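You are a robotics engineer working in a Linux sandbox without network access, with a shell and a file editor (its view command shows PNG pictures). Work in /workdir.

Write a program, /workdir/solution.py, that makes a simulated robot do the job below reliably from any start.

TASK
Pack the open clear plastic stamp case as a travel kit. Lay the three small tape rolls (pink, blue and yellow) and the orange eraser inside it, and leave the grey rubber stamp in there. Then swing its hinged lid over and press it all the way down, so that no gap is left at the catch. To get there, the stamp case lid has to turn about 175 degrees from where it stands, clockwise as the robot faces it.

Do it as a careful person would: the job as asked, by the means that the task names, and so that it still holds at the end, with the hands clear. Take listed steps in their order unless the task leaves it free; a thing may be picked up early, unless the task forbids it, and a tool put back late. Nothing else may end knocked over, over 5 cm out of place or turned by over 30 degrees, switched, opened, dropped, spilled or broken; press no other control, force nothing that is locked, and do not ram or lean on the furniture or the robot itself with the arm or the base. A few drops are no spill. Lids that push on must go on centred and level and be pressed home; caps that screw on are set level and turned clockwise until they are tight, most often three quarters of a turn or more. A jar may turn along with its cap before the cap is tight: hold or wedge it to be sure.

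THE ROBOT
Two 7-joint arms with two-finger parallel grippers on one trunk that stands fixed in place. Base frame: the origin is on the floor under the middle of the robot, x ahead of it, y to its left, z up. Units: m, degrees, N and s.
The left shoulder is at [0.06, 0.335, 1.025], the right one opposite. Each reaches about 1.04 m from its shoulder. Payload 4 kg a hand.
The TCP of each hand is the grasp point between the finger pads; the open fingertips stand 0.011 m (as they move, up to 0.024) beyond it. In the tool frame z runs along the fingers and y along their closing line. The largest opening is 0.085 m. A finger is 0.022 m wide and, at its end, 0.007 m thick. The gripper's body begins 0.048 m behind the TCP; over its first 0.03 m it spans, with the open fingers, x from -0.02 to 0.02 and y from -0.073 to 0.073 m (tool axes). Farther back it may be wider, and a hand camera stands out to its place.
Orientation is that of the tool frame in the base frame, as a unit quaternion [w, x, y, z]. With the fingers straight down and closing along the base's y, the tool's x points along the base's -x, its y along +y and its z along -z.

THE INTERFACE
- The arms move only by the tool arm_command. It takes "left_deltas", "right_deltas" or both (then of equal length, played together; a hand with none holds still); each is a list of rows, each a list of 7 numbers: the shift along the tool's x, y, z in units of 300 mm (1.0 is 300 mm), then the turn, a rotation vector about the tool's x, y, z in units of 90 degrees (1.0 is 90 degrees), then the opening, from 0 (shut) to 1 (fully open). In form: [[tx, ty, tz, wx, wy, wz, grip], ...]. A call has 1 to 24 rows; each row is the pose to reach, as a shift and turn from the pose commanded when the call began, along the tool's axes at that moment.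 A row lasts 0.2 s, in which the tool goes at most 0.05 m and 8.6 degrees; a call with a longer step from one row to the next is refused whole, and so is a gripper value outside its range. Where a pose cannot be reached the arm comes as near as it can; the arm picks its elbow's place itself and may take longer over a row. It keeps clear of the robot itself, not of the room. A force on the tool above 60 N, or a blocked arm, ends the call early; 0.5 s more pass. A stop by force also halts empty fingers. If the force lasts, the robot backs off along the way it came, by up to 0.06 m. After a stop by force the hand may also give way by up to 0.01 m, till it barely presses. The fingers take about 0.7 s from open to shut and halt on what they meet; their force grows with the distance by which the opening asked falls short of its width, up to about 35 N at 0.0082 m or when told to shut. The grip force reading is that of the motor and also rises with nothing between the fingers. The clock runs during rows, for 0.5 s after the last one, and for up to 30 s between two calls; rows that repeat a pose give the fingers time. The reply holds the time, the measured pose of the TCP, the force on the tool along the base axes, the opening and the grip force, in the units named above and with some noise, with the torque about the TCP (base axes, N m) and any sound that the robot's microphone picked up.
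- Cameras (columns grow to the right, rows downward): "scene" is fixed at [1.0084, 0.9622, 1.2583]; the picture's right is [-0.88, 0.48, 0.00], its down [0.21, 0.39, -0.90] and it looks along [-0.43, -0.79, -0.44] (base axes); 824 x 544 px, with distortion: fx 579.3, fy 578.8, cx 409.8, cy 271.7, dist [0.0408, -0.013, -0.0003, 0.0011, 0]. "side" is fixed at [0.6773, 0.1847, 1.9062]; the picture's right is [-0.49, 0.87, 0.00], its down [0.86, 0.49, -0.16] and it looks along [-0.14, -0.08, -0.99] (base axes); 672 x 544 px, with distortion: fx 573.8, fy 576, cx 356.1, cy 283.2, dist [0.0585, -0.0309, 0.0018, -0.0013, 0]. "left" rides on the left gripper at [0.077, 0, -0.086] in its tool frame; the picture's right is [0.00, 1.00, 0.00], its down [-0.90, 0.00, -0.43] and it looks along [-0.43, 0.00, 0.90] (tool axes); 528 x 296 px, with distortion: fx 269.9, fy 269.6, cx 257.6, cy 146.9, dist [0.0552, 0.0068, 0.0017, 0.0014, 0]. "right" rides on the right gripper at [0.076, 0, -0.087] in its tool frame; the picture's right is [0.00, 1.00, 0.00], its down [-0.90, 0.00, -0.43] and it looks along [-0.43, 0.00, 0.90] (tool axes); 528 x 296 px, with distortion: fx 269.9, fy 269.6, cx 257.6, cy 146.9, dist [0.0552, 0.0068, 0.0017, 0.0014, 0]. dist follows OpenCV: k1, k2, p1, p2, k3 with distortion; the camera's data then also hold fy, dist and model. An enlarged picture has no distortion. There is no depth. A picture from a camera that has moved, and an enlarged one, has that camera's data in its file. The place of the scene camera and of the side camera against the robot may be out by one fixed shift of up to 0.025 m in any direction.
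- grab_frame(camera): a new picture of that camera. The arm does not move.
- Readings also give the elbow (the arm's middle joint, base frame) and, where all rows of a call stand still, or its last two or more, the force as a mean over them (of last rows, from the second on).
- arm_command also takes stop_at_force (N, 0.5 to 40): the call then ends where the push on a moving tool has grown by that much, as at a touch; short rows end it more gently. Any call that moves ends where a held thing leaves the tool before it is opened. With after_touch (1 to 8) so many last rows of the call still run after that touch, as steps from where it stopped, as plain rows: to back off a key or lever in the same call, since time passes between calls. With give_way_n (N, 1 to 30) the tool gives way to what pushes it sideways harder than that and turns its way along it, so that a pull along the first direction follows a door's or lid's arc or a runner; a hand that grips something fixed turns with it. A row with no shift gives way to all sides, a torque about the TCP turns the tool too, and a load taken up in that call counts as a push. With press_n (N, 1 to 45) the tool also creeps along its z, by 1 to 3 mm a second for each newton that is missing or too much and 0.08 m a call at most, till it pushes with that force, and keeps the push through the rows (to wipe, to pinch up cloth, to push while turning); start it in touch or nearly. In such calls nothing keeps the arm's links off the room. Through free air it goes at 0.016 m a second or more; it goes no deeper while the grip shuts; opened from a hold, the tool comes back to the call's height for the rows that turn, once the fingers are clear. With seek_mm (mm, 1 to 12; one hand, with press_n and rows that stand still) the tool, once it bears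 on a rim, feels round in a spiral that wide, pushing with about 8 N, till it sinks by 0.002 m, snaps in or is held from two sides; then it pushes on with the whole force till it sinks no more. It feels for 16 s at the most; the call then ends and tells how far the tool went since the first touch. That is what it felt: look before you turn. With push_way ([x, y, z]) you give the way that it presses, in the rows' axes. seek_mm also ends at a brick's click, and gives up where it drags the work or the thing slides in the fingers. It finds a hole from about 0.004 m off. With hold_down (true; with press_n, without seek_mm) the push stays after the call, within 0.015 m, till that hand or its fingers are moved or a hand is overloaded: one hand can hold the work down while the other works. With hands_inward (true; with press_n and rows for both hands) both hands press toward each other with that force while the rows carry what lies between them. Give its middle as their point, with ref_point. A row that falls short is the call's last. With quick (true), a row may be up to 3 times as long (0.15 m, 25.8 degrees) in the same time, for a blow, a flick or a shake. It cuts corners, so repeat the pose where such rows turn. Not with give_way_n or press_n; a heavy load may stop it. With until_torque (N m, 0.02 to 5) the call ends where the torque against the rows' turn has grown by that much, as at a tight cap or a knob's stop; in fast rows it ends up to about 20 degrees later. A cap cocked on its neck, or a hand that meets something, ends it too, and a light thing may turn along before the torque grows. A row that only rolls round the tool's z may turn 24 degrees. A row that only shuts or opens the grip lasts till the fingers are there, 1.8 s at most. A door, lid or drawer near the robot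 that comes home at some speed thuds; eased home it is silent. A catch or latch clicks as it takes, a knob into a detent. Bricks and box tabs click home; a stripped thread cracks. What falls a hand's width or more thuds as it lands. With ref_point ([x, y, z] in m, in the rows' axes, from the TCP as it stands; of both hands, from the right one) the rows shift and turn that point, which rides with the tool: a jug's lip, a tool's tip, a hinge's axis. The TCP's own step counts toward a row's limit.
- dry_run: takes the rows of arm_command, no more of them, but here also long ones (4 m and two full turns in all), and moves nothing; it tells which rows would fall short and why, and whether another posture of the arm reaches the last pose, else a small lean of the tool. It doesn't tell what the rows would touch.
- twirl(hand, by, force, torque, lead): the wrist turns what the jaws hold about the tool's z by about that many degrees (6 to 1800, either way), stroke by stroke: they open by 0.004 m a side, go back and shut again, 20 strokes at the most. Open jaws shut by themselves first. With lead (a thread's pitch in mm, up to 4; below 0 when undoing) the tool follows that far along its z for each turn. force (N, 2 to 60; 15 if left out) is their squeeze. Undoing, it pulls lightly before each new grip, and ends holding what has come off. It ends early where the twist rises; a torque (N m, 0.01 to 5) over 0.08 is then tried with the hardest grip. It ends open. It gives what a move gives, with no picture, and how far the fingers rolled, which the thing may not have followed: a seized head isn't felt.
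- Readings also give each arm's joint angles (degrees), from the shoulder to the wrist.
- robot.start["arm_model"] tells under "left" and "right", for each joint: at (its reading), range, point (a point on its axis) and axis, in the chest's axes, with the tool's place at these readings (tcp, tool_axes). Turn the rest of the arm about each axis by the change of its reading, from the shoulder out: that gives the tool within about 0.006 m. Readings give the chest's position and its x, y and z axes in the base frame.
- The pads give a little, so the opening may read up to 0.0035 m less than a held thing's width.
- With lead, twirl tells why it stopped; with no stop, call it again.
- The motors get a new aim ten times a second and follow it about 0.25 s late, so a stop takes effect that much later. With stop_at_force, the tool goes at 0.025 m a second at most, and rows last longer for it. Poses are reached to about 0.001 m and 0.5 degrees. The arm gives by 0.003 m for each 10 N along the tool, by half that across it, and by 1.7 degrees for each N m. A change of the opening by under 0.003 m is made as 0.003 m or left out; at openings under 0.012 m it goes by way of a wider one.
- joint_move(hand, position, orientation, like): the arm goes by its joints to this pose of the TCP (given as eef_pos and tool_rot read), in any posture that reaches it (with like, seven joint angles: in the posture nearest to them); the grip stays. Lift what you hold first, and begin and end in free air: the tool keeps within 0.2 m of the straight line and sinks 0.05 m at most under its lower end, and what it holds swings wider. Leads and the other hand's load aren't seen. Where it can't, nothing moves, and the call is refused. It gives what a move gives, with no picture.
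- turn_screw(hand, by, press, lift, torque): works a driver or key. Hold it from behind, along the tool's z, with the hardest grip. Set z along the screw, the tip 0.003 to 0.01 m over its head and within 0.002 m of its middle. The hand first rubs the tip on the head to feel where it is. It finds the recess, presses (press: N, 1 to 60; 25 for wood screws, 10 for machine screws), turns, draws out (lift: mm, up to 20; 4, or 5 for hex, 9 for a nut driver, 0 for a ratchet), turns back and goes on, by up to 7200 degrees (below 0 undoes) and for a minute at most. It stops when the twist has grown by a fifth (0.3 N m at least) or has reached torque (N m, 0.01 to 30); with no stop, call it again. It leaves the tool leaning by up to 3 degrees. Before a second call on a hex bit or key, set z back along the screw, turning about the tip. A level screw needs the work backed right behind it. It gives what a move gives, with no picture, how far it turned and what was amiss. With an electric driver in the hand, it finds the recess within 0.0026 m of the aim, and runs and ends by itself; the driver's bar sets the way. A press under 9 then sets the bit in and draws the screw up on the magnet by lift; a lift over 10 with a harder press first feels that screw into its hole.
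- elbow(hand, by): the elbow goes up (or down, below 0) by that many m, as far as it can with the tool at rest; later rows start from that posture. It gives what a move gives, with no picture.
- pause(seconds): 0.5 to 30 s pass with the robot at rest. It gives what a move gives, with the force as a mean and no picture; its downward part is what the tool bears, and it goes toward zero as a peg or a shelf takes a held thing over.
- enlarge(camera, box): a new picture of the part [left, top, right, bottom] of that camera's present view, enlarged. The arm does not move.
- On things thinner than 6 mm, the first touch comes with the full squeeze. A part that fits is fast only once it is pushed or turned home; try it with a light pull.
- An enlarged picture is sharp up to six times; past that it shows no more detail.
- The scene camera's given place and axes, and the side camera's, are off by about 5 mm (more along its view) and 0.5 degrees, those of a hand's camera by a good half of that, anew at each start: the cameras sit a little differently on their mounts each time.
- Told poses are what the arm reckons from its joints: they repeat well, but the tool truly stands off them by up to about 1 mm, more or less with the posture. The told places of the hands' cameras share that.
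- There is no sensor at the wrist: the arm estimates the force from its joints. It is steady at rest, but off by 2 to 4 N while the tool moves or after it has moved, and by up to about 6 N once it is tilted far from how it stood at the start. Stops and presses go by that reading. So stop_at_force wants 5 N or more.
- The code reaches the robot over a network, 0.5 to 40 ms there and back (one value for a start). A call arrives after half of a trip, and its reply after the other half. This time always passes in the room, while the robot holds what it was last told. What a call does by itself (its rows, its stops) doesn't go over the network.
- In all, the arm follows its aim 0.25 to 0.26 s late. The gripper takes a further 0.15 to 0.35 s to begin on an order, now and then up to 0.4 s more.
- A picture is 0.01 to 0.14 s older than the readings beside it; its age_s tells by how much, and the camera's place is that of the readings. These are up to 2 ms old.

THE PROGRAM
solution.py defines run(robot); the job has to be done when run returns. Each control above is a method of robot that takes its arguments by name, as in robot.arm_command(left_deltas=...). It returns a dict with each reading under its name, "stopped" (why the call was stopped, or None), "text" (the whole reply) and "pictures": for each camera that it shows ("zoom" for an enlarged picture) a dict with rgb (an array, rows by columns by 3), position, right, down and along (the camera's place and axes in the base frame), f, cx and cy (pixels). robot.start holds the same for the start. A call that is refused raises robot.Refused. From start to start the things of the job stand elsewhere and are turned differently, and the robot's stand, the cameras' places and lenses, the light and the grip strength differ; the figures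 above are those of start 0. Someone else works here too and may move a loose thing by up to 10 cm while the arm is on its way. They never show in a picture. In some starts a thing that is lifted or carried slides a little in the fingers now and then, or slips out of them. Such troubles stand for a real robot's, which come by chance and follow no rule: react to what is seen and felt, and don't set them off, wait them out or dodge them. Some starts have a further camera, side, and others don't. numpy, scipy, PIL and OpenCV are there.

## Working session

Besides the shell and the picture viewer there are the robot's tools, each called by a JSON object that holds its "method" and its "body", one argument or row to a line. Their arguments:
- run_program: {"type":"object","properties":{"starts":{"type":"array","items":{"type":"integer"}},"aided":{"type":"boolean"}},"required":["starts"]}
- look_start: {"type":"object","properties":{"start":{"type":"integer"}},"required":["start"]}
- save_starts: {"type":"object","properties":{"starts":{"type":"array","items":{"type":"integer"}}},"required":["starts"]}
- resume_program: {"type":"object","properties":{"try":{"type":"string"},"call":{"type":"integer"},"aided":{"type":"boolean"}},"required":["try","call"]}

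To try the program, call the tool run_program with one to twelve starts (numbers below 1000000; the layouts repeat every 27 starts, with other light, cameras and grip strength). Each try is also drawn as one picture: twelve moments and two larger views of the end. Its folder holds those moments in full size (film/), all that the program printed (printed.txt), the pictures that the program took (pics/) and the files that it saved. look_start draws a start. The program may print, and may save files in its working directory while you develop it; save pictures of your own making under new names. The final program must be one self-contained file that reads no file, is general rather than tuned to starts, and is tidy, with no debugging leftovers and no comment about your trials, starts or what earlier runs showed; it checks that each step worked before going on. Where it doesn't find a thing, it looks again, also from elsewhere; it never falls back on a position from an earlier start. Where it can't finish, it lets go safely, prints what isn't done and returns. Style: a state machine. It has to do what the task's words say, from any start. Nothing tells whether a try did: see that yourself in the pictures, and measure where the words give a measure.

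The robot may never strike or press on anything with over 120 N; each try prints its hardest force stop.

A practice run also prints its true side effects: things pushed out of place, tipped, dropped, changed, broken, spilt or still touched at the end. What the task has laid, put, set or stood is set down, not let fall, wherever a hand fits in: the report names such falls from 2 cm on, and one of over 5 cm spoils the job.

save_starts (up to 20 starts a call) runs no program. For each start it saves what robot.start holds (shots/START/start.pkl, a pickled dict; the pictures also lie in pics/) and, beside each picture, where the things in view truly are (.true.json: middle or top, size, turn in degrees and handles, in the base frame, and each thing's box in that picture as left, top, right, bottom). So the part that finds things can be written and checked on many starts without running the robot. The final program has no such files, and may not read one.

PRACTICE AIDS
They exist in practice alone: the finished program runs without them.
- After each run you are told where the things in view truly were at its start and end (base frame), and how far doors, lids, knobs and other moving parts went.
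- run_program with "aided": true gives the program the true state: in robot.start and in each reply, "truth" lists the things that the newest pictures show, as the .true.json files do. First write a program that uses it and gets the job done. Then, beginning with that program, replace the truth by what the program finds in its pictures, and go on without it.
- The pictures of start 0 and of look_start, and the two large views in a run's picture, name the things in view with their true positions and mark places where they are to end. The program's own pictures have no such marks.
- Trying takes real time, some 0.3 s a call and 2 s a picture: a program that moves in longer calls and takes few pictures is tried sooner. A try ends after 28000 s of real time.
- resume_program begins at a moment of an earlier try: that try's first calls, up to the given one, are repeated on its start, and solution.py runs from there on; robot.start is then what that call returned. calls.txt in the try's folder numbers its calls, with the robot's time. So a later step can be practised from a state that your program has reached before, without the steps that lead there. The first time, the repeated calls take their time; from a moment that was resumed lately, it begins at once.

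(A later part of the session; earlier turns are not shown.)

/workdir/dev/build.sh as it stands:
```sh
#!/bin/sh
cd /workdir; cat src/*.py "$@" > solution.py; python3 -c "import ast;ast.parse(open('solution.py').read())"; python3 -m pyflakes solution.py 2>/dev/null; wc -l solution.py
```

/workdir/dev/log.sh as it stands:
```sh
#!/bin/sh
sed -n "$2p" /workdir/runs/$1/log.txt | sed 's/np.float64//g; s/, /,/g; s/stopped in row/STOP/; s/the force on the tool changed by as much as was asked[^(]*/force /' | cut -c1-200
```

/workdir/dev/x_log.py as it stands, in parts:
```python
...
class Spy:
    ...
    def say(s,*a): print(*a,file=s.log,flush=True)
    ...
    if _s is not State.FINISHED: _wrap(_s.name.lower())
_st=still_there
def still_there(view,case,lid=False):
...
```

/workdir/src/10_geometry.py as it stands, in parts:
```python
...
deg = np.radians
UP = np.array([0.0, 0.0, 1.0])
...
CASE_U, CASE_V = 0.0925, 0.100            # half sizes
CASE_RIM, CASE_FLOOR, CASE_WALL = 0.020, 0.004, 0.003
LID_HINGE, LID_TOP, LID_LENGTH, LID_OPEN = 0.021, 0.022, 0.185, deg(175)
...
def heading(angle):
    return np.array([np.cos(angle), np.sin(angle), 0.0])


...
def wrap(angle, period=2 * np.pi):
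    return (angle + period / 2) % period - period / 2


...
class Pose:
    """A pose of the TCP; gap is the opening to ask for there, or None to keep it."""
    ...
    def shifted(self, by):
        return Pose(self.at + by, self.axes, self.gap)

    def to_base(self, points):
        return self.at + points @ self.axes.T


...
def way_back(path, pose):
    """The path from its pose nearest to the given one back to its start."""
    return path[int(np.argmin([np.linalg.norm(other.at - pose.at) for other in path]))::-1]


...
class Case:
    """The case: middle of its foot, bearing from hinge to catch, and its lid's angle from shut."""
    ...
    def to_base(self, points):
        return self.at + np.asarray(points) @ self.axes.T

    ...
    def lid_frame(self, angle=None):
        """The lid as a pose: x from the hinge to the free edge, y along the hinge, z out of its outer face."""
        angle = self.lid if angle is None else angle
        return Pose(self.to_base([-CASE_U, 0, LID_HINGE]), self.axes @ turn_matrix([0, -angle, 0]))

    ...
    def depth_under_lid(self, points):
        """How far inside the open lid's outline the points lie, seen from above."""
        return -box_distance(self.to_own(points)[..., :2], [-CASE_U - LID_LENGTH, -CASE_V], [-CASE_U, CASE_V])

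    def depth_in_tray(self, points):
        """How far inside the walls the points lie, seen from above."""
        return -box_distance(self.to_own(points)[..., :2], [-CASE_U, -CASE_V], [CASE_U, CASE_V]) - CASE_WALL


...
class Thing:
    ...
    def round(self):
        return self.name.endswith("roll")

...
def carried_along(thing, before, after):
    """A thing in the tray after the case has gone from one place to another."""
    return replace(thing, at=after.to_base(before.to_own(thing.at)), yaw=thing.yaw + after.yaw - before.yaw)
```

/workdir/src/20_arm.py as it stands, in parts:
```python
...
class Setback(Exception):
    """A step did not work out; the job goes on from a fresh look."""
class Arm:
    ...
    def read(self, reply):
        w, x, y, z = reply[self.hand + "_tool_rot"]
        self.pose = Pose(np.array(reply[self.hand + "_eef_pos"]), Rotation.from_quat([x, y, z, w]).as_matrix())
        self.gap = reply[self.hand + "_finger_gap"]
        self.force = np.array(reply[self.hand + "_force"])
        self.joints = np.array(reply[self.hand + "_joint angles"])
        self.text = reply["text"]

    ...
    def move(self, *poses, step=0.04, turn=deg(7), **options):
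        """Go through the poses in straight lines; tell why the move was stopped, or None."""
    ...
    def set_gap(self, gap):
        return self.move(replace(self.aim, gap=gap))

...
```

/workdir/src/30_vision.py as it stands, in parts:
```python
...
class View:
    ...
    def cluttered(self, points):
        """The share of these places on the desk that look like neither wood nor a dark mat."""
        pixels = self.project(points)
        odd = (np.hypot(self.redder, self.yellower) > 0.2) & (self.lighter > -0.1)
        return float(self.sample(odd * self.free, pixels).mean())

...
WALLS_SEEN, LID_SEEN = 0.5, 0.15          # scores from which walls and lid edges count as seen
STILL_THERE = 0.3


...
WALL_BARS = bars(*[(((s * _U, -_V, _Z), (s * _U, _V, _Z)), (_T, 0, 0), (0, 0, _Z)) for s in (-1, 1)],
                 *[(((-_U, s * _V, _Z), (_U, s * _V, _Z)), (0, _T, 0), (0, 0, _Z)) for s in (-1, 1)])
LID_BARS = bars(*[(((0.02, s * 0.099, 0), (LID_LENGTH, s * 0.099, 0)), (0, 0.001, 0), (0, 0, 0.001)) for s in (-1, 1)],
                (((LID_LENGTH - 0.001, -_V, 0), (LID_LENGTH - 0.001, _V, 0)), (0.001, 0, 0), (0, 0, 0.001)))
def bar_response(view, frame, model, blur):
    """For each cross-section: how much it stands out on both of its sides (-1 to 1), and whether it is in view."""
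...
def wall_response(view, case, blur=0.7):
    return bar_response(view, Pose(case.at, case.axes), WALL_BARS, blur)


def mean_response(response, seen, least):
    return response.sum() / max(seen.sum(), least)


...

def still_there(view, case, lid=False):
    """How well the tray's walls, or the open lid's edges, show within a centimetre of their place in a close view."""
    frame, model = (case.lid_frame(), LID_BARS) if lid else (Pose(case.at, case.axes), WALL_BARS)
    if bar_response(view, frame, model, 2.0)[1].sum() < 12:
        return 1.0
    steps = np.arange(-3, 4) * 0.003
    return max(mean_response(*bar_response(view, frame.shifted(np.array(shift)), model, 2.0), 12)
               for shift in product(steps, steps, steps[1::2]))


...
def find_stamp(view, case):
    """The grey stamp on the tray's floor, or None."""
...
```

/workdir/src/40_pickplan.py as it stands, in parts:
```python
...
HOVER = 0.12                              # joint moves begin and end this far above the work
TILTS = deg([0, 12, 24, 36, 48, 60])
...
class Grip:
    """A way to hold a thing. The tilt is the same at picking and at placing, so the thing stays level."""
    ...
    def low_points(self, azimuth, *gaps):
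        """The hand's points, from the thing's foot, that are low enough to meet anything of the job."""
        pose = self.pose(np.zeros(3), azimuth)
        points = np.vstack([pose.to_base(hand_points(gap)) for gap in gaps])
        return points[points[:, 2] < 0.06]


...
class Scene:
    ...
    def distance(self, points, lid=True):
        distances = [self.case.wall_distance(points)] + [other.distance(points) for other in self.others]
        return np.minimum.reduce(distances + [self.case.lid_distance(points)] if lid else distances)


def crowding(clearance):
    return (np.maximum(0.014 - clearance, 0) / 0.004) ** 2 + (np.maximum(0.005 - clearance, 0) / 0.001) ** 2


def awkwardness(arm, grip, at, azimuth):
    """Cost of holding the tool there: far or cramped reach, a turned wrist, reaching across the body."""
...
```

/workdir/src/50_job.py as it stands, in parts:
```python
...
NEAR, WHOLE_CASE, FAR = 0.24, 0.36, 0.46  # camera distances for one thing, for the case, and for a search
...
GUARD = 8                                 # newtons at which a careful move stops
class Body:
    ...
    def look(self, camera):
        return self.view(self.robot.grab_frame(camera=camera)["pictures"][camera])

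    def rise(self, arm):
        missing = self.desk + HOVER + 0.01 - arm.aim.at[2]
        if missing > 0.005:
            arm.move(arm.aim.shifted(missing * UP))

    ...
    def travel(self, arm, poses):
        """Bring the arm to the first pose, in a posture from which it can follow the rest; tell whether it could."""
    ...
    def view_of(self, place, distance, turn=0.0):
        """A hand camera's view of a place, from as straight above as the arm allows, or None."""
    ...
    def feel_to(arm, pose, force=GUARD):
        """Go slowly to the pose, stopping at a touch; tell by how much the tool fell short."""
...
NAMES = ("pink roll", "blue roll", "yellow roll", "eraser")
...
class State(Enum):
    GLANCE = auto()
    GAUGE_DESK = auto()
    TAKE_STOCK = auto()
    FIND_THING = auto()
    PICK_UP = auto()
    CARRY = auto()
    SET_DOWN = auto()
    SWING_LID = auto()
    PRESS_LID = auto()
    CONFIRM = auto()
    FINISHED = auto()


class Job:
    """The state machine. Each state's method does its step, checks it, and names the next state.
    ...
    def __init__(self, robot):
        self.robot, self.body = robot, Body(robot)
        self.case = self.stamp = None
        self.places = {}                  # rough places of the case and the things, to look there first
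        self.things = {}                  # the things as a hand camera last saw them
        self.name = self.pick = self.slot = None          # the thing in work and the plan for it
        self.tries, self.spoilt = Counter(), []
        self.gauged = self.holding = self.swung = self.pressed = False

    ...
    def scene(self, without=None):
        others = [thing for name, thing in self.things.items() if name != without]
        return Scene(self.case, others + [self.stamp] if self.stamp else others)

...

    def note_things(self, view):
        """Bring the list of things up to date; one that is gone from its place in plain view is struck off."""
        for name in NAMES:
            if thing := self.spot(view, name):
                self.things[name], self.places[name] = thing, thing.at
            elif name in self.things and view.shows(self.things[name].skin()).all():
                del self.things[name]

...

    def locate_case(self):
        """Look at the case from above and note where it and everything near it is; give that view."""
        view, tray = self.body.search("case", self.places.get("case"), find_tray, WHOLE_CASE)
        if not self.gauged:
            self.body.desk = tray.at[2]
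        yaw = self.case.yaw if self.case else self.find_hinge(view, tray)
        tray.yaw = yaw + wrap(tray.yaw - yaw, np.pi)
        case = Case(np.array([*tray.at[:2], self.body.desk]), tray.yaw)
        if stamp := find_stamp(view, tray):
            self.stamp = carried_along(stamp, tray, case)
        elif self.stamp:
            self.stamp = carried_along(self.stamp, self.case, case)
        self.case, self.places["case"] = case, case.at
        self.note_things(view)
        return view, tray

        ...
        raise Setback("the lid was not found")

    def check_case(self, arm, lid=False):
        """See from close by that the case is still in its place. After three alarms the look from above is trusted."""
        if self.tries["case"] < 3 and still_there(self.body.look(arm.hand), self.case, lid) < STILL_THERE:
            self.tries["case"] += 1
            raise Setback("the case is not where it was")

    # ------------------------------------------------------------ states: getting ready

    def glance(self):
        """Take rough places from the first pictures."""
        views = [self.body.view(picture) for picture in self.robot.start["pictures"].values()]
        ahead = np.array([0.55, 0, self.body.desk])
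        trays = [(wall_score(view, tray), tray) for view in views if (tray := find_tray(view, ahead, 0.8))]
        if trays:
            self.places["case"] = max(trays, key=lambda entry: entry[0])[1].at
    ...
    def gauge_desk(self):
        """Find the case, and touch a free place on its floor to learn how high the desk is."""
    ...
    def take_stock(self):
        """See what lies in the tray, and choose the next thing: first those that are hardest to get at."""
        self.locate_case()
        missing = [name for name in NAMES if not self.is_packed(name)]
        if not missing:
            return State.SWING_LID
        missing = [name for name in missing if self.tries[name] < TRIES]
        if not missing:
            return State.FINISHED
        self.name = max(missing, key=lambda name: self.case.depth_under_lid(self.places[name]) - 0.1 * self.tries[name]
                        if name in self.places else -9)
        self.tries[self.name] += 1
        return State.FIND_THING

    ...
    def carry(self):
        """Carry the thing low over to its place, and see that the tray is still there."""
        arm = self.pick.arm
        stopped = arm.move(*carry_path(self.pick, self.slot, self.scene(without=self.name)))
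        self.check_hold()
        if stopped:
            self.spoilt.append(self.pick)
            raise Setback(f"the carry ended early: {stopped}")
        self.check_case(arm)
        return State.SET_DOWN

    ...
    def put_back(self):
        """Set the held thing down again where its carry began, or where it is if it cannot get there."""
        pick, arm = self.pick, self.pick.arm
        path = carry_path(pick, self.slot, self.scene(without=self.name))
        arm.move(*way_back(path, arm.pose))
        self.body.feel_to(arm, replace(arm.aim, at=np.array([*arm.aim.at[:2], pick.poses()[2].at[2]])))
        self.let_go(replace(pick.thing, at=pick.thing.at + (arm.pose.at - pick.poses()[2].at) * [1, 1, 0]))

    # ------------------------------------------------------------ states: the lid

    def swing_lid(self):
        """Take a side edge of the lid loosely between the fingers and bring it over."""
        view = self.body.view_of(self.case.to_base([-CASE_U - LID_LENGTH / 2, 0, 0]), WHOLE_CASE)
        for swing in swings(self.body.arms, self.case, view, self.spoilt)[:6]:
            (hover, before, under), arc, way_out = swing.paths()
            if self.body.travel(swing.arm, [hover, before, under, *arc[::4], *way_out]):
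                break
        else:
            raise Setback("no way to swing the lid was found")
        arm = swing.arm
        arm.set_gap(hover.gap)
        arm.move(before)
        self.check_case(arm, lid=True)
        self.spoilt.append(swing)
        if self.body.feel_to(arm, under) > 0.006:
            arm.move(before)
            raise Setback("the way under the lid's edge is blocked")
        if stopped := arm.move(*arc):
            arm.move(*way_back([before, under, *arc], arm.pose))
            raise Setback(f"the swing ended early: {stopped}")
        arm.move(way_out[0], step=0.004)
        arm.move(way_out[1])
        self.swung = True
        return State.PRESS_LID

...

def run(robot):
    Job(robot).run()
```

```bash
cd /workdir && cat > src/43_caseplan.py <<'E'


# ---------------------------------------------------------------- planning to move the case out of the way

WALL_OPENING, CASE_LIFT = 0.03, 0.006     # to straddle a wall; and the lift that takes the tray over a mat's edge
ELBOW_ROOM = 0.035                        # round a thing, for the fingers to take it from any side


def stages(start, end, count):
    """The case on its way from one place to another."""
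    turn = wrap(end.yaw - start.yaw)
    return [Case(start.at + t * (end.at - start.at), start.yaw + t * turn) for t in np.linspace(0, 1, count)]


def place_aside(case, thing, others, view):
    """The smallest turn and shift of the case that leaves room round a thing and disturbs nothing else."""
    outline = [(u * CASE_U, v * CASE_V, 0) for u, v in product((-1, 1), np.linspace(-1, 1, 5))]
    lid_edge = [(-CASE_U - along, v * CASE_V, 0) for along in (LID_LENGTH / 2, LID_LENGTH) for v in (-1, 0, 1)]
    shifts = [np.zeros(3)] + [length * heading(case.yaw + angle)
                              for length in (0.015, 0.03) for angle in deg(np.arange(0, 360, 45))]
    skin = thing.skin()
    on_desk = np.vstack([skin] + [other.skin() for other in others if case.depth_in_tray(other.at) < 0])

    def lack_of_room(aside, points):
        room = np.minimum(-aside.depth_under_lid(points), -aside.depth_in_tray(points) - CASE_WALL).min()
        return max(ELBOW_ROOM - room, 0)

    def cost(aside):
        way = stages(case, aside, 9)[1:]
        rubbing = max(stage.depth_in_tray(on_desk).max() for stage in way) + CASE_WALL + 0.003
        swept = np.vstack([stage.to_base(outline + lid_edge) for stage in way])
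        return (abs(aside.yaw - case.yaw) / deg(25) + np.linalg.norm(aside.at - case.at) / 0.02
                + lack_of_room(aside, skin) / 0.002 + lack_of_room(aside, on_desk) / 0.03
                + max(rubbing, 0) / 0.004 + (10 * view.cluttered(swept) if view else 0))

    return min((Case(case.at + shift, case.yaw + turn) for shift in shifts for turn in deg(np.arange(-80, 81, 5))),
               key=cost)


@dataclass
class Slide:
    """A way to move the case by one of its walls."""
    arm: Arm
    grip: Grip
    spot: np.ndarray                      # the foot of the wall between the fingers, in the case's axes
    along: float                          # the tool's azimuth less the case's yaw
    cost: float = 0.0

    def pose(self, case, lift=0.0, gap=None):
        return self.grip.pose(case.to_base(self.spot) + lift * UP, case.yaw + self.along, gap)

    def resembles(self, other):
        return isinstance(other, Slide) and np.linalg.norm(self.spot - other.spot) < 0.01


def slides(arms, scene, goal):
    """The ways to bring the case to a goal, the best first."""
    case, found = scene.case, []
    walls = [((_U, v, CASE_FLOOR), np.pi / 2) for v in np.linspace(-0.07, 0.07, 11)]
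    walls += [((u, side * _V, CASE_FLOOR), 0.0) for u in np.linspace(-0.05, 0.062, 9) for side in (-1, 1)]
    for (spot, along), half_turn, tilt in product(walls, (0, np.pi), TILTS[:5]):
        slide = Slide(None, Grip(tilt, CASE_WALL), np.array(spot), along + half_turn)
        hand = case.to_base(spot) + slide.grip.low_points(case.yaw + slide.along, WALL_OPENING)
        cost = crowding(scene.distance(hand).min()) + (tilt / deg(30)) ** 2 + (spot[0] + CASE_U) / 0.06
        for arm in arms:
            reach = max(awkwardness(arm, slide.grip, slide.pose(end).at, end.yaw + slide.along) for end in (case, goal))
            if reach < 25:
                found.append(replace(slide, arm=arm, cost=cost + reach))
    return sorted(found, key=lambda slide: slide.cost)
E
python3 - <<'E'
def sub(f,a,b):
    s=open(f).read(); assert s.count(a)==1,(f,a,s.count(a)); open(f,'w').write(s.replace(a,b))
P='src/40_pickplan.py'; J='src/50_job.py'; V='src/30_vision.py'
sub(V,'''def still_there(view, case, lid=False):
    """How well the tray's walls, or the open lid's edges, show within a centimetre of their place in a close view."""
    frame, model = (case.lid_frame(), LID_BARS) if lid else (Pose(case.at, case.axes), WALL_BARS)
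    if bar_response(view, frame, model, 2.0)[1].sum() < 12:
        return 1.0
    steps = np.arange(-3, 4) * 0.003
    return max(mean_response(*bar_response(view, frame.shifted(np.array(shift)), model, 2.0), 12)
               for shift in product(steps, steps, steps[1::2]))
''','''def walls_missing(view, case):
    """Whether walls that should show in a close view are not to be seen within a centimetre of their place."""
    steps = np.arange(-3, 4) * 0.003
    nearby = (replace(case, at=case.at + shift) for shift in product(steps, steps, steps[1::2]))
    return (wall_response(view, case, 2.0)[1].sum() >= 12
            and all(mean_response(*wall_response(view, guess, 2.0), 12) < WALLS_SEEN for guess in nearby))
''')
sub(V,"\nSTILL_THERE = 0.3","")
s=open(J).read()
a=s.index("    def check_case(self"); b=s.index("    # ------------------------------------------------------------ states: getting ready")
open(J,'w').write(s[:a]+s[b:])
sub(J,'''        self.check_case(arm)
''','''        if self.tries["walls missing"] < 3 and walls_missing(self.body.look(arm.hand), self.case):
            self.tries["walls missing"] += 1
            raise Setback("the case is not where it was")
''')
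sub(J,'''        self.check_case(arm, lid=True)
''','')
sub(J,'''    PICK_UP = auto()
''','''    MAKE_ROOM = auto()
    PICK_UP = auto()
''')
sub(J,'''    SWING_LID = auto()
''','''    RETURN_CASE = auto()
    SWING_LID = auto()
''')
sub(J,'''        self.case = self.stamp = None
''','''        self.case = self.stamp = None
        self.home = None                  # where the case stood before it was moved out of the way
''')
sub(J,'''        if not missing:
            return State.SWING_LID
''','''        if not missing:
            return State.RETURN_CASE if self.case_is_astray() else State.SWING_LID
''')
sub(J,'''    def locate_case(self):''','''    def case_is_astray(self):
        return self.home is not None and self.tries[State.RETURN_CASE] < 3 and (
            np.linalg.norm(self.case.at - self.home.at) > 0.018 or abs(wrap(self.case.yaw - self.home.yaw)) > deg(12))

    def locate_case(self):''')
sub(J,'''    # ------------------------------------------------------------ states: the lid
''','''    # ------------------------------------------------------------ states: moving the case

    def make_room(self):
        """Turn and shift the case, so that a thing under its lid or close by can be taken."""
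        self.tries[State.MAKE_ROOM] += 1
        self.home = self.home or self.case
        view = self.body.view_of(self.case.to_base([-CASE_U, 0, 0]), FAR)
        self.slide_case(place_aside(self.case, self.things[self.name], self.scene(self.name).others, view))
        return State.TAKE_STOCK

    def return_case(self):
        """Bring the case back to where it stood."""
        self.tries[State.RETURN_CASE] += 1
        self.slide_case(self.home)
        return State.TAKE_STOCK

    def slide_case(self, goal):
        """Take the case by a wall and move it; the next look tells how far it came."""
        start, way = self.case, stages(self.case, goal, 16)
        options = [slide for slide in slides(self.body.arms, self.scene(), goal)
                   if not any(slide.resembles(other) for other in self.spoilt)]
        for slide in options[:6]:
            grasp, path = slide.pose(start), [slide.pose(stage, CASE_LIFT) for stage in way]
            if self.body.travel(slide.arm, [grasp.shifted(HOVER * UP), grasp, *path[::3]]):
                break
        else:
            raise Setback("no way to take the case was found")
        arm = slide.arm
        arm.set_gap(WALL_OPENING)
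        arm.move(grasp.shifted(0.025 * UP))
        stopped = self.body.feel_to(arm, grasp) > 0.005
        if not stopped:
            arm.set_gap(0.0)
            stopped = arm.move(*path, stop_at_force=2 * GUARD)
            self.body.feel_to(arm, replace(arm.aim, at=np.array([*arm.aim.at[:2], grasp.at[2]])))
            arm.set_gap(WALL_OPENING)
            self.note_case(way[len(way_back(path, arm.pose)) - 1])
        self.body.rise(arm)
        if stopped:
            self.spoilt.append(slide)
            raise Setback("the case could not be moved all the way")

    # ------------------------------------------------------------ states: the lid
''')
sub(J,'''        case = Case(np.array([*tray.at[:2], self.body.desk]), tray.yaw)
        if stamp := find_stamp(view, tray):
            self.stamp = carried_along(stamp, tray, case)
        elif self.stamp:
            self.stamp = carried_along(self.stamp, self.case, case)
        self.case, self.places["case"] = case, case.at
        self.note_things(view)
''','''        self.note_case(Case(np.array([*tray.at[:2], self.body.desk]), tray.yaw))
        if stamp := find_stamp(view, tray):
            self.stamp = carried_along(stamp, tray, self.case)
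        self.note_things(view)
''')
sub(J,'''    def note_things(self, view):''','''    def note_case(self, case):
        """Note a new place of the case, and of what lies in it."""
        for name in filter(self.is_packed, NAMES):
            self.things[name] = carried_along(self.things[name], self.case, case)
        self.stamp = self.stamp and carried_along(self.stamp, self.case, case)
        self.case, self.places["case"] = case, case.at

    def note_things(self, view):''')
sub(J,"        for name in filter(self.is_packed, NAMES):","        for name in list(filter(self.is_packed, NAMES)):")
X='dev/x_log.py'
s=open(X).read()
a=s.index("_st=still_there"); b=s.index("def run(robot):")
s=s[:a]+'''_sc=Job.slide_case
def _sc2(self,goal):
    self.robot.say('  slide',((goal.at-self.case.at)*1000).round(),round(np.degrees(goal.yaw-self.case.yaw))); return _sc(self,goal)
Job.slide_case=_sc2
'''+s[b:]
open(X,'w').write(s)
E
cat > dev/x_slide.py <<'E'


def run(robot):
    global SPY
    SPY=robot=Spy(robot); job=SPY.job=Job(robot)
    job.glance(); job.gauge_desk(); job.locate_case(); home=job.case
    for turn,sh in ((50,(0,0,0)),(0,(0,0,0)),(-45,(0.02,0,0)),(0,(0,0,0))):
        goal=Case(home.to_base(sh),home.yaw+deg(turn))
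        try: job.slide_case(goal)
        except Setback as e: robot.say('  SETBACK',e); print(e)
        job.locate_case(); print(turn,'miss',((job.case.at-goal.at)*1000).round(),round(np.degrees(wrap(job.case.yaw-goal.yaw)),1))
E
dev/build.sh dev/x_log.py dev/x_slide.py
```

```text
1622 solution.py
```

{"method": "run_program", "body": {
  "starts": [11,25,13],
  "aided": true
}}

```text
start 11: the program ran to its end; ended at 115 s after 65 calls; force stops 0; side effects: none; picture: runs/011_start11/film.png
truly, at the start (base frame, m): washi tape roll middle [0.778, -0.334, 0.767], turned -151.0 degrees; stamp case top [0.718, -0.053, 0.766], turned -103.0 degrees; washi tape roll middle [0.66, 0.272, 0.767], turned -45.0 degrees; washi tape roll middle [0.603, -0.41, 0.767], turned 168.0 degrees; eraser middle [0.786, 0.249, 0.766], turned -178.0 degrees; stamp case lid middle [0.76, 0.128, 0.791], turned to 175.0 degrees (shut 0.0, open 175.0)
truly, at the end (base frame, m): washi tape roll middle [0.778, -0.334, 0.767], turned -151.0 degrees; stamp case top [0.705, -0.052, 0.764], turned -105.0 degrees; washi tape roll middle [0.66, 0.272, 0.767], turned -45.0 degrees; washi tape roll middle [0.603, -0.41, 0.767], turned 168.0 degrees; eraser middle [0.786, 0.249, 0.766], turned -178.0 degrees; stamp case lid middle [0.752, 0.127, 0.789], turned to 175.0 degrees (shut 0.0, open 175.0); stamp case middle [0.705, -0.052, 0.77], turned -105.0 degrees; cling stamp middle [0.645, 0.009, 0.765], turned -103.0 degrees; pen cap middle [0.881, -0.215, 0.769], turned -130.0 degrees; ballpoint pen middle [0.924, -0.161, 0.768], turned -130.0 degrees; journal front pages middle [0.998, 0.079, 0.771], turned to 180.8 degrees (shut 0.0, open 183.0)
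truly, parts that move: stamp case lid turns from 0 (shut) to 175 (open) degrees: 175 at the start, 175 to 175 on the way, 175 at the end; journal front pages turns from 0 (shut) to 183 (open) degrees: 180.8 at the start, 180.8 to 180.8 on the way, 180.8 at the end; written journal page turns from 0 (shut) to 181 (open) degrees: -0 at the start, -0 to -0 on the way, -0 at the end; pink clip jaw turns from 0 (shut) to 34 (open) degrees: 11.9 at the start, 11.9 to 11.9 on the way, 11.9 at the end
50 miss [-1.  7.  0.] -2.1
0 miss [-9. 10.  0.] 4.1
the case could not be moved all the way
-45 miss [-18.  31.   0.] 35.3
the case could not be moved all the way
0 miss [-15.   0.   0.] -1.5

start 25: the program ran to its end; ended at 114 s after 65 calls; force stops 0; side effects: none; picture: runs/011_start25/film.png
truly, at the start (base frame, m): washi tape roll middle [0.62, -0.092, 0.767], turned -118.0 degrees; stamp case top [0.725, 0.237, 0.766], turned -69.0 degrees; washi tape roll middle [0.612, 0.48, 0.767], turned 72.0 degrees; washi tape roll middle [0.746, -0.114, 0.767], turned 83.0 degrees; eraser middle [0.703, 0.607, 0.766], turned -140.0 degrees; stamp case lid middle [0.659, 0.411, 0.787], turned to 175.0 degrees (shut 0.0, open 175.0)
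truly, at the end (base frame, m): washi tape roll middle [0.62, -0.092, 0.767], turned -118.0 degrees; stamp case top [0.726, 0.237, 0.767], turned -69.0 degrees; washi tape roll middle [0.612, 0.48, 0.767], turned 72.0 degrees; washi tape roll middle [0.746, -0.114, 0.767], turned 83.0 degrees; eraser middle [0.703, 0.607, 0.766], turned -140.0 degrees; stamp case lid middle [0.659, 0.411, 0.786], turned to 175.0 degrees (shut 0.0, open 175.0); stamp case middle [0.726, 0.237, 0.773], turned -69.0 degrees; cling stamp middle [0.642, 0.251, 0.767], turned -67.0 degrees; pebble picture offcut middle [0.85, 0.415, 0.764], its own corners [[0.832, 0.426, 0.764], [0.829, 0.411, 0.764], [0.868, 0.403, 0.763], [0.871, 0.419, 0.764]], 100% lying open; cream paper sheet middle [0.892, 0.462, 0.763], its own corners [[0.821, 0.527, 0.763], [0.814, 0.407, 0.763], [0.963, 0.398, 0.763], [0.971, 0.518, 0.763]], 100% lying open; night picture middle [0.905, 0.459, 0.764], its own corners [[0.885, 0.493, 0.764], [0.875, 0.434, 0.764], [0.924, 0.425, 0.764], [0.935, 0.484, 0.764]], 100% lying open; tree picture middle [0.947, 0.442, 0.765], its own corners [[0.972, 0.511, 0.764], [0.873, 0.435, 0.764], [0.922, 0.372, 0.763], [1.021, 0.448, 0.766]], 100% lying open; journal front pages middle [0.998, 0.079, 0.771], turned to 180.8 degrees (shut 0.0, open 183.0); lake picture middle [0.998, 0.446, 0.765], its own corners [[1.005, 0.503, 0.764], [0.942, 0.432, 0.764], [0.99, 0.389, 0.764], [1.054, 0.459, 0.764]], 100% lying open; grey paper scrap middle [1.003, 0.444, 0.764], its own corners [[0.971, 0.496, 0.764], [0.965, 0.397, 0.764], [1.035, 0.393, 0.764], [1.041, 0.492, 0.764]], 100% lying open
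truly, parts that move: stamp case lid turns from 0 (shut) to 175 (open) degrees: 175 at the start, 175 to 175 on the way, 175 at the end; journal front pages turns from 0 (shut) to 183 (open) degrees: 180.8 at the start, 180.8 to 180.8 on the way, 180.8 at the end; pink clip jaw turns from 0 (shut) to 34 (open) degrees: 11.9 at the start, 11.9 to 11.9 on the way, 11.9 at the end
50 miss [2. 0. 0.] 0.2
0 miss [1. 2. 0.] 0.4
-45 miss [0. 1. 0.] 0.2
0 miss [-0.  0.  0.] 0.2

start 13: the program ran to its end; ended at 122 s after 65 calls; force stops 0; side effects: none; picture: runs/011_start13/film.png
truly, at the start (base frame, m): washi tape roll middle [0.839, -0.113, 0.767], turned -168.0 degrees; stamp case top [0.737, 0.105, 0.764], turned -47.0 degrees; washi tape roll middle [0.697, 0.505, 0.767], turned 32.0 degrees; washi tape roll middle [0.786, -0.318, 0.767], turned 159.0 degrees; eraser middle [0.693, 0.336, 0.766], turned 20.0 degrees; stamp case lid middle [0.612, 0.242, 0.789], turned to 175.0 degrees (shut 0.0, open 175.0); cling stamp middle [0.655, 0.087, 0.765], turned -46.0 degrees
truly, at the end (base frame, m): washi tape roll middle [0.839, -0.113, 0.767], turned -168.0 degrees; stamp case top [0.739, 0.103, 0.764], turned -47.0 degrees; washi tape roll middle [0.697, 0.505, 0.767], turned 32.0 degrees; washi tape roll middle [0.786, -0.318, 0.767], turned 159.0 degrees; eraser middle [0.693, 0.336, 0.766], turned 20.0 degrees; stamp case lid middle [0.612, 0.238, 0.789], turned to 175.0 degrees (shut 0.0, open 175.0); stamp case middle [0.739, 0.103, 0.77], turned -47.0 degrees; cling stamp middle [0.656, 0.085, 0.765], turned -45.0 degrees; pebble picture offcut middle [0.9, 0.315, 0.764], its own corners [[0.882, 0.327, 0.764],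 [0.879, 0.311, 0.764], [0.918, 0.303, 0.763], [0.921, 0.319, 0.764]], 100% lying open; cream paper sheet middle [0.942, 0.363, 0.763], its own corners [[0.871, 0.427, 0.763], [0.864, 0.307, 0.763], [1.013, 0.298, 0.763], [1.021, 0.418, 0.763]], 100% lying open; night picture middle [0.955, 0.359, 0.764], its own corners [[0.935, 0.393, 0.764], [0.925, 0.334, 0.764], [0.974, 0.326, 0.764], [0.985, 0.385, 0.764]], 100% lying open; journal front pages middle [1.048, -0.02, 0.771], turned to 180.8 degrees (shut 0.0, open 183.0); tree picture middle [0.997, 0.342, 0.765], its own corners [[1.022, 0.412, 0.764], [0.923, 0.335, 0.764], [0.971, 0.272, 0.763], [1.07, 0.348, 0.766]], 100% lying open
truly, parts that move: stamp case lid turns from 0 (shut) to 175 (open) degrees: 175 at the start, 175 to 175 on the way, 175 at the end; journal front pages turns from 0 (shut) to 183 (open) degrees: 180.8 at the start, 180.8 to 180.8 on the way, 180.8 at the end; pink clip jaw turns from 0 (shut) to 34 (open) degrees: 11.9 at the start, 11.9 to 11.9 on the way, 11.9 at the end
50 miss [3. 2. 0.] 0.4
0 miss [2. 3. 0.] 0.3
-45 miss [3. 3. 0.] 0.4
0 miss [ 0. -2.  0.] 0.6
```

```bash
cd /workdir && sed -n '12,200p' runs/011_start11/log.txt | cut -c1-175 | sed 's/stopped in row/STOP/; s/(left hand): the force on the tool changed by as much as was asked; the commanded pose now lies on the.*//'
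```

```text
  desk 0.7611059066208471
   #11 joint r t32 p[0.6802, -0.0649, 1.0196] g0.0 F[-0.8, 0.6, -0.5]  (175.0, [0.741, 0.037, 0.783], [-0.97, 0.23])
   #12 arm_c r t33 p[0.6803, -0.0649, 1.0194] g0.0852 F[-0.9, 0.3, -0.8]  (175.0, [0.741, 0.037, 0.783], [-0.97, 0.23])
   #13 picture right
  slide [0. 0. 0.] 50
   #14 joint r t37 p[0.6271, -0.1202, 0.9141] g0.0852 F[0.4, -0.1, 0.5]  (175.0, [0.741, 0.037, 0.783], [-0.97, 0.23])
   #16 arm_c r t38 p[0.6271, -0.1199, 0.9139] g0.0299 F[-0.1, -0.1, -0.6]  (175.0, [0.741, 0.037, 0.783], [-0.97, 0.23])
   #17 arm_c r t40 p[0.6269, -0.1203, 0.8188] g0.0299 F[-0.4, 1.7, 0.9]  (175.0, [0.741, 0.037, 0.783], [-0.97, 0.23])
   #18 arm_c r t41 p[0.6271, -0.1202, 0.794] g0.0299 F[0.2, 1.5, 0.1]  (175.0, [0.741, 0.037, 0.783], [-0.97, 0.23])
   #19 arm_c r t42 p[0.6271, -0.1204, 0.7939] g0.0032 F[0.6, 1.3, 0.2]  (175.0, [0.742, 0.04, 0.783], [-0.97, 0.24])
   #20 arm_c r t47 p[0.7144, -0.1658, 0.8002] g0.0032 F[-0.3, 1.5, -1.4]  (175.0, [0.666, 0.026, 0.782], [-0.81, -0.59])
   #21 arm_c r t48 p[0.7147, -0.1658, 0.7945] g0.0027 F[0.6, 0.7, 1.0]  (175.0, [0.666, 0.026, 0.782], [-0.81, -0.59])
   #22 arm_c r t49 p[0.7142, -0.1653, 0.7938] g0.0299 F[-0.8, 1.5, -1.0]  (175.0, [0.666, 0.032, 0.781], [-0.83, -0.56])
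   #23 arm_c r t50 p[0.7142, -0.165, 0.8907] g0.0299 F[-0.1, 1.7, -1.4]  (175.0, [0.666, 0.032, 0.781], [-0.83, -0.56])
   #24 joint r t52 p[0.6821, -0.0647, 1.0137] g0.0299 F[-1.0, 0.7, -0.9]  (175.0, [0.666, 0.032, 0.781], [-0.83, -0.56])
   #25 arm_c r t54 p[0.6824, -0.0648, 1.0129] g0.0848 F[0.1, 0.8, -1.0]  (175.0, [0.666, 0.032, 0.781], [-0.83, -0.56])
   #26 picture right
  slide [ 1. -7.  0.] -48
   #27 joint r t57 p[0.709, -0.1577, 0.9136] g0.0848 F[-0.1, 1.2, -0.7]  (175.0, [0.666, 0.032, 0.781], [-0.83, -0.56])
   #29 arm_c r t58 p[0.7088, -0.1579, 0.9143] g0.0304 F[0.4, 0.7, -0.1]  (175.0, [0.666, 0.032, 0.781], [-0.83, -0.56])
   #30 arm_c r t59 p[0.7089, -0.1578, 0.8187] g0.0304 F[-0.1, 0.4, 0.4]  (175.0, [0.666, 0.032, 0.781], [-0.83, -0.56])
   #31 arm_c r t61 p[0.709, -0.1579, 0.7936] g0.0304 F[0.2, 0.5, 1.2]  (175.0, [0.666, 0.032, 0.781], [-0.83, -0.56])
   #32 arm_c r t62 p[0.7092, -0.1581, 0.7936] g0.0032 F[0.1, 1.3, 1.1]  (175.0, [0.666, 0.035, 0.781], [-0.83, -0.56])
   #33 arm_c r t67 p[0.6258, -0.1203, 0.8001] g0.0048 F[-2.4, 2.1, -2.8]  (175.0, [0.727, 0.049, 0.782], [-0.99, 0.16])
   #34 arm_c r t67 p[0.6251, -0.1202, 0.7941] g0.0044 F[-3.7, 0.2, -1.1]  (175.0, [0.727, 0.049, 0.782], [-0.99, 0.16])
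   #35 arm_c r t68 p[0.6263, -0.1206, 0.7942] g0.0299 F[-0.7, -0.9, 0.1]  (175.0, [0.726, 0.049, 0.781], [-0.99, 0.16])
   #36 arm_c r t70 p[0.6268, -0.1201, 0.8914] g0.0299 F[0.8, 0.9, -1.4]  (175.0, [0.726, 0.049, 0.781], [-0.99, 0.16])
   #37 joint r t72 p[0.682, -0.0646, 1.0131] g0.0299 F[-0.4, 0.3, -1.7]  (175.0, [0.726, 0.049, 0.781], [-0.99, 0.16])
   #38 arm_c r t74 p[0.682, -0.0645, 1.0126] g0.0852 F[-0.8, 1.2, -0.8]  (175.0, [0.726, 0.049, 0.781], [-0.99, 0.16])
   #39 picture right
  slide [  4. -29.   0.] -49
   #40 joint r t78 p[0.609, -0.0455, 0.9136] g0.0852 F[1.5, 0.1, -1.1]  (175.0, [0.726, 0.049, 0.781], [-0.99, 0.16])
   #42 arm_c r t80 p[0.6095, -0.0455, 0.914] g0.0299 F[-0.1, -0.5, -0.3]  (175.0, [0.726, 0.049, 0.781], [-0.99, 0.16])
   #43 arm_c r t81 p[0.6093, -0.0456, 0.8198] g0.0299 F[0.1, 0.8, -0.1]  (175.0, [0.726, 0.049, 0.781], [-0.99, 0.16])
   #44 arm_c r t82 p[0.6089, -0.0455, 0.7937] g0.0299 F[1.0, 1.1, 0.5]  (175.0, [0.726, 0.049, 0.781], [-0.99, 0.16])
   #45 arm_c r t84 p[0.6091, -0.0456, 0.7939] g0.0032 F[1.0, 1.1, 0.9]  (175.0, [0.725, 0.048, 0.781], [-0.99, 0.17])
   #46 arm_c r t86 p[0.6004, -0.0213, 0.798] g0.0044 F[-4.4, 2.3, -1.0] STOP 8 (right hand): the force on the tool changed by as much as was asked; the commanded pos
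   #47 arm_c r t87 p[0.6001, -0.0214, 0.794] g0.0044 F[-4.1, 0.4, 0.8]  (175.0, [0.731, 0.049, 0.781], [-0.94, 0.35])
   #48 arm_c r t88 p[0.5989, -0.0197, 0.7948] g0.0299 F[-0.5, 1.4, -1.1]  (175.0, [0.733, 0.045, 0.781], [-0.92, 0.39])
   #49 arm_c r t90 p[0.6029, -0.0238, 0.8907] g0.0299 F[0.3, 1.7, -0.9]  (175.0, [0.733, 0.045, 0.781], [-0.92, 0.39])
  SETBACK the case could not be moved all the way
   #50 joint r t92 p[0.6749, -0.0649, 1.0134] g0.0299 F[0.1, 1.0, -0.4]  (175.0, [0.733, 0.045, 0.781], [-0.92, 0.39])
   #51 arm_c r t94 p[0.6752, -0.0649, 1.0129] g0.0848 F[-0.8, 1.2, -0.1]  (175.0, [0.733, 0.045, 0.781], [-0.92, 0.39])
   #52 picture right
  slide [ 23. -12.   0.] 10
   #53 joint r t98 p[0.5914, -0.0315, 0.9135] g0.0848 F[0.2, 0.6, -0.4]  (175.0, [0.733, 0.045, 0.781], [-0.92, 0.39])
   #55 arm_c r t99 p[0.5914, -0.0316, 0.9134] g0.0299 F[0.2, 0.6, -0.4]  (175.0, [0.733, 0.045, 0.781], [-0.92, 0.39])
   #56 arm_c r t100 p[0.5916, -0.0312, 0.8191] g0.0299 F[0.1, 0.3, -1.0]  (175.0, [0.733, 0.045, 0.781], [-0.92, 0.39])
   #57 arm_c r t102 p[0.591, -0.0315, 0.7935] g0.0299 F[-0.4, 0.3, -0.2]  (175.0, [0.733, 0.045, 0.781], [-0.92, 0.39])
   #58 arm_c r t103 p[0.5911, -0.0315, 0.7935] g0.0032 F[0.0, 0.5, -0.3]  (175.0, [0.731, 0.045, 0.781], [-0.92, 0.4])
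   #59 arm_c r t107 p[0.6014, -0.0595, 0.797] g0.0027 F[-1.9, -0.2, -0.7] STOP 16 (right hand): the force on the tool changed by as much as was asked; the commanded 
   #60 arm_c r t108 p[0.6012, -0.0583, 0.7945] g0.0032 F[-2.4, 0.8, 0.2]  (175.0, [0.728, 0.038, 0.781], [-0.97, 0.26])
   #61 arm_c r t109 p[0.602, -0.059, 0.7936] g0.0299 F[0.3, 0.8, -0.7]  (175.0, [0.728, 0.037, 0.781], [-0.97, 0.26])
   #62 arm_c r t110 p[0.6018, -0.0601, 0.8909] g0.0299 F[-0.4, 1.0, -1.5]  (175.0, [0.728, 0.037, 0.781], [-0.97, 0.26])
  SETBACK the case could not be moved all the way
   #63 joint r t113 p[0.6769, -0.0617, 1.0128] g0.0299 F[-0.3, 0.9, 0.2]  (175.0, [0.728, 0.037, 0.781], [-0.97, 0.26])
   #64 arm_c r t115 p[0.6761, -0.062, 1.0134] g0.0852 F[-0.5, 0.8, -0.5]  (175.0, [0.728, 0.037, 0.781], [-0.97, 0.26])
   #65 picture right
```

View /workdir/runs/011_start11/film.png

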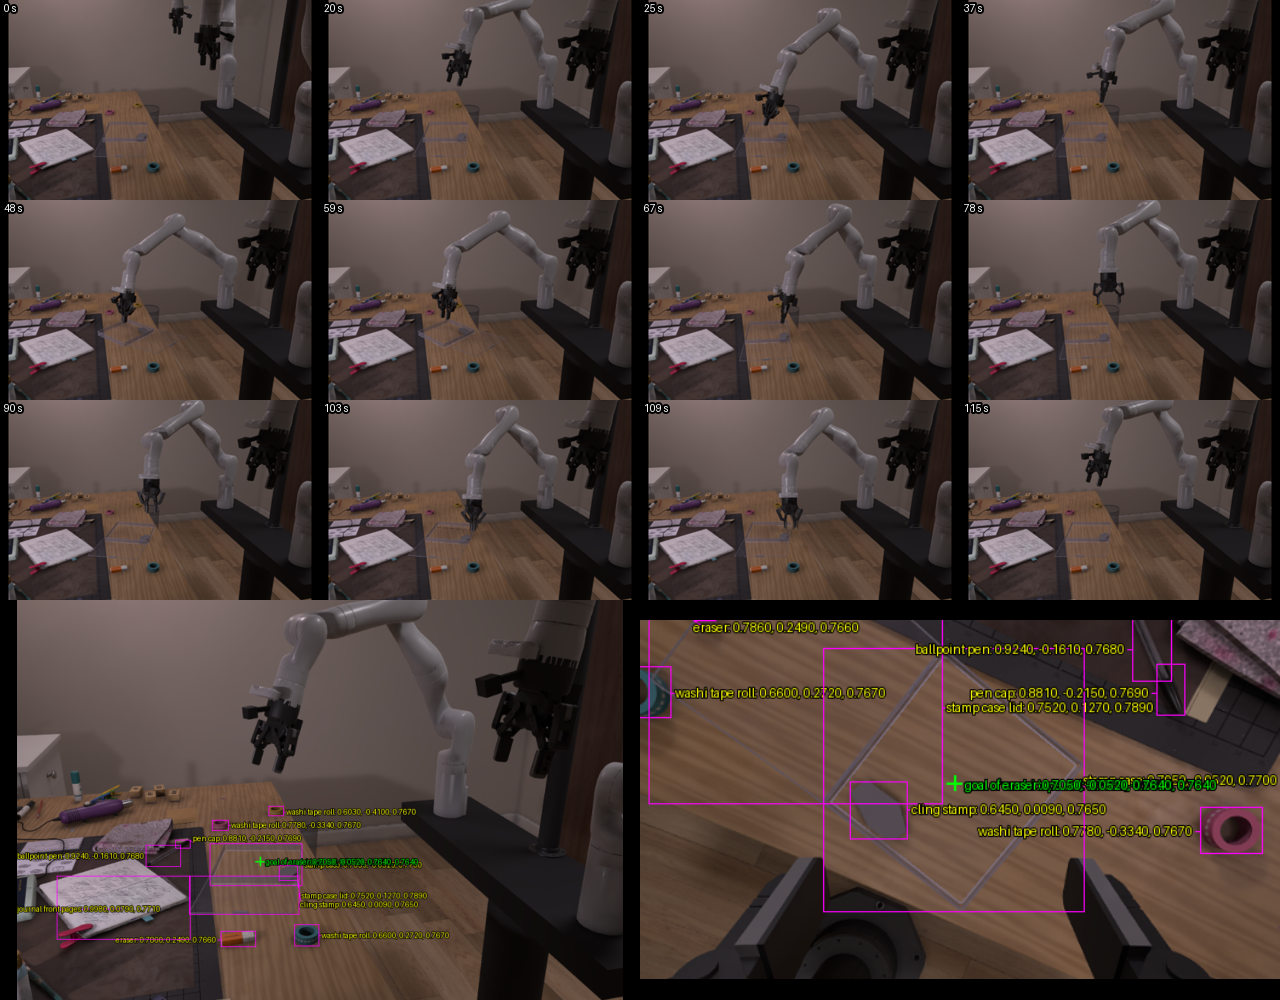

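```bash
cd /workdir && sed -i 's/WALL_OPENING, CASE_LIFT = 0.03, 0.006/WALL_OPENING, CASE_LIFT = 0.03, 0.015/' src/43_caseplan.py && dev/build.sh dev/x_log.py dev/x_slide.py
```

```text
1622 solution.py
```

{"method": "run_program", "body": {
  "starts": [11],
  "aided": true
}}

```text
start 11: the program ran to its end; ended at 115 s after 65 calls; force stops 0; side effects: none; picture: runs/012_start11/film.png
truly, at the start (base frame, m): washi tape roll middle [0.778, -0.334, 0.767], turned -151.0 degrees; stamp case top [0.718, -0.053, 0.766], turned -103.0 degrees; washi tape roll middle [0.66, 0.272, 0.767], turned -45.0 degrees; washi tape roll middle [0.603, -0.41, 0.767], turned 168.0 degrees; eraser middle [0.786, 0.249, 0.766], turned -178.0 degrees; stamp case lid middle [0.76, 0.128, 0.791], turned to 175.0 degrees (shut 0.0, open 175.0)
truly, at the end (base frame, m): washi tape roll middle [0.778, -0.334, 0.767], turned -151.0 degrees; stamp case top [0.718, -0.051, 0.766], turned -103.0 degrees; washi tape roll middle [0.66, 0.272, 0.767], turned -45.0 degrees; washi tape roll middle [0.603, -0.41, 0.767], turned 168.0 degrees; eraser middle [0.786, 0.249, 0.766], turned -178.0 degrees; stamp case lid middle [0.761, 0.13, 0.791], turned to 175.0 degrees (shut 0.0, open 175.0); stamp case middle [0.718, -0.051, 0.772], turned -103.0 degrees; cling stamp middle [0.657, 0.009, 0.766], turned -102.0 degrees; pen cap middle [0.881, -0.215, 0.769], turned -130.0 degrees; ballpoint pen middle [0.924, -0.161, 0.768], turned -130.0 degrees; journal front pages middle [0.998, 0.079, 0.771], turned to 180.8 degrees (shut 0.0, open 183.0); written journal page middle [1.062, -0.039, 0.775], turned to -0.0 degrees (shut 0.0, open 181.0)
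truly, parts that move: stamp case lid turns from 0 (shut) to 175 (open) degrees: 175 at the start, 175 to 175 on the way, 175 at the end; journal front pages turns from 0 (shut) to 183 (open) degrees: 180.8 at the start, 180.8 to 180.8 on the way, 180.8 at the end; written journal page turns from 0 (shut) to 181 (open) degrees: -0 at the start, -0 to -0 on the way, -0 at the end; pink clip jaw turns from 0 (shut) to 34 (open) degrees: 11.9 at the start, 11.9 to 11.9 on the way, 11.9 at the end
50 miss [-1.  8.  0.] -1.9
0 miss [-1.  3.  0.] -0.1
-45 miss [-3.  1.  0.] -0.2
0 miss [-1.  2.  0.] -0.1
```

```bash
cd /workdir && grep -E "g0.00[1-9]|slide" runs/012_start11/log.txt | cut -c1-175 | sed 's/stopped in row/STOP/; s/(left hand): the force on the tool changed by as much as was asked; the commanded pose now lies on the.*//'
```

```text
  slide [0. 0. 0.] 50
   #19 arm_c r t42 p[0.6272, -0.1209, 0.7942] g0.0027 F[0.4, 0.5, -0.3]  (175.0, [0.742, 0.04, 0.783], [-0.97, 0.23])
   #20 arm_c r t48 p[0.7149, -0.1656, 0.8089] g0.0036 F[-1.3, 1.4, -1.2]  (175.0, [0.667, 0.026, 0.782], [-0.81, -0.59])
   #21 arm_c r t49 p[0.7148, -0.1652, 0.7953] g0.0027 F[-0.1, 0.2, 0.6]  (175.0, [0.666, 0.027, 0.782], [-0.81, -0.59])
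  slide [ 1. -8.  0.] -48
   #32 arm_c r t63 p[0.7093, -0.1573, 0.7939] g0.0032 F[-0.8, 0.7, 0.3]  (175.0, [0.665, 0.035, 0.781], [-0.82, -0.57])
   #33 arm_c r t68 p[0.6263, -0.1206, 0.8089] g0.0036 F[-0.5, 0.2, -2.0]  (175.0, [0.739, 0.041, 0.789], [-0.97, 0.23])
   #34 arm_c r t69 p[0.627, -0.1214, 0.7939] g0.0027 F[-0.5, -0.4, -0.2]  (175.0, [0.74, 0.04, 0.784], [-0.97, 0.23])
  slide [ -4. -23.   0.] -45
   #45 arm_c r t85 p[0.6172, -0.0446, 0.7939] g0.0027 F[-0.5, 0.5, 0.2]  (175.0, [0.739, 0.041, 0.783], [-0.97, 0.23])
   #46 arm_c r t89 p[0.6426, 0.0029, 0.8082] g0.0032 F[-0.7, 0.3, -2.1]  (175.0, [0.79, -0.02, 0.789], [-0.54, 0.84])
   #47 arm_c r t90 p[0.6436, 0.0036, 0.7948] g0.0027 F[-1.0, 1.2, 0.7]  (175.0, [0.79, -0.022, 0.783], [-0.52, 0.85])
  slide [ 7. 19.  0.] 45
   #58 arm_c r t103 p[0.6406, 0.0044, 0.7936] g0.0032 F[-1.1, 0.5, 0.1]  (175.0, [0.789, -0.02, 0.783], [-0.52, 0.85])
   #59 arm_c r t107 p[0.6178, -0.0486, 0.8091] g0.0032 F[-1.0, 1.0, -2.7]  (175.0, [0.74, 0.04, 0.791], [-0.97, 0.22])
   #60 arm_c r t108 p[0.6181, -0.048, 0.7944] g0.0032 F[-0.3, 0.7, 0.2]  (175.0, [0.74, 0.04, 0.783], [-0.97, 0.23])
```

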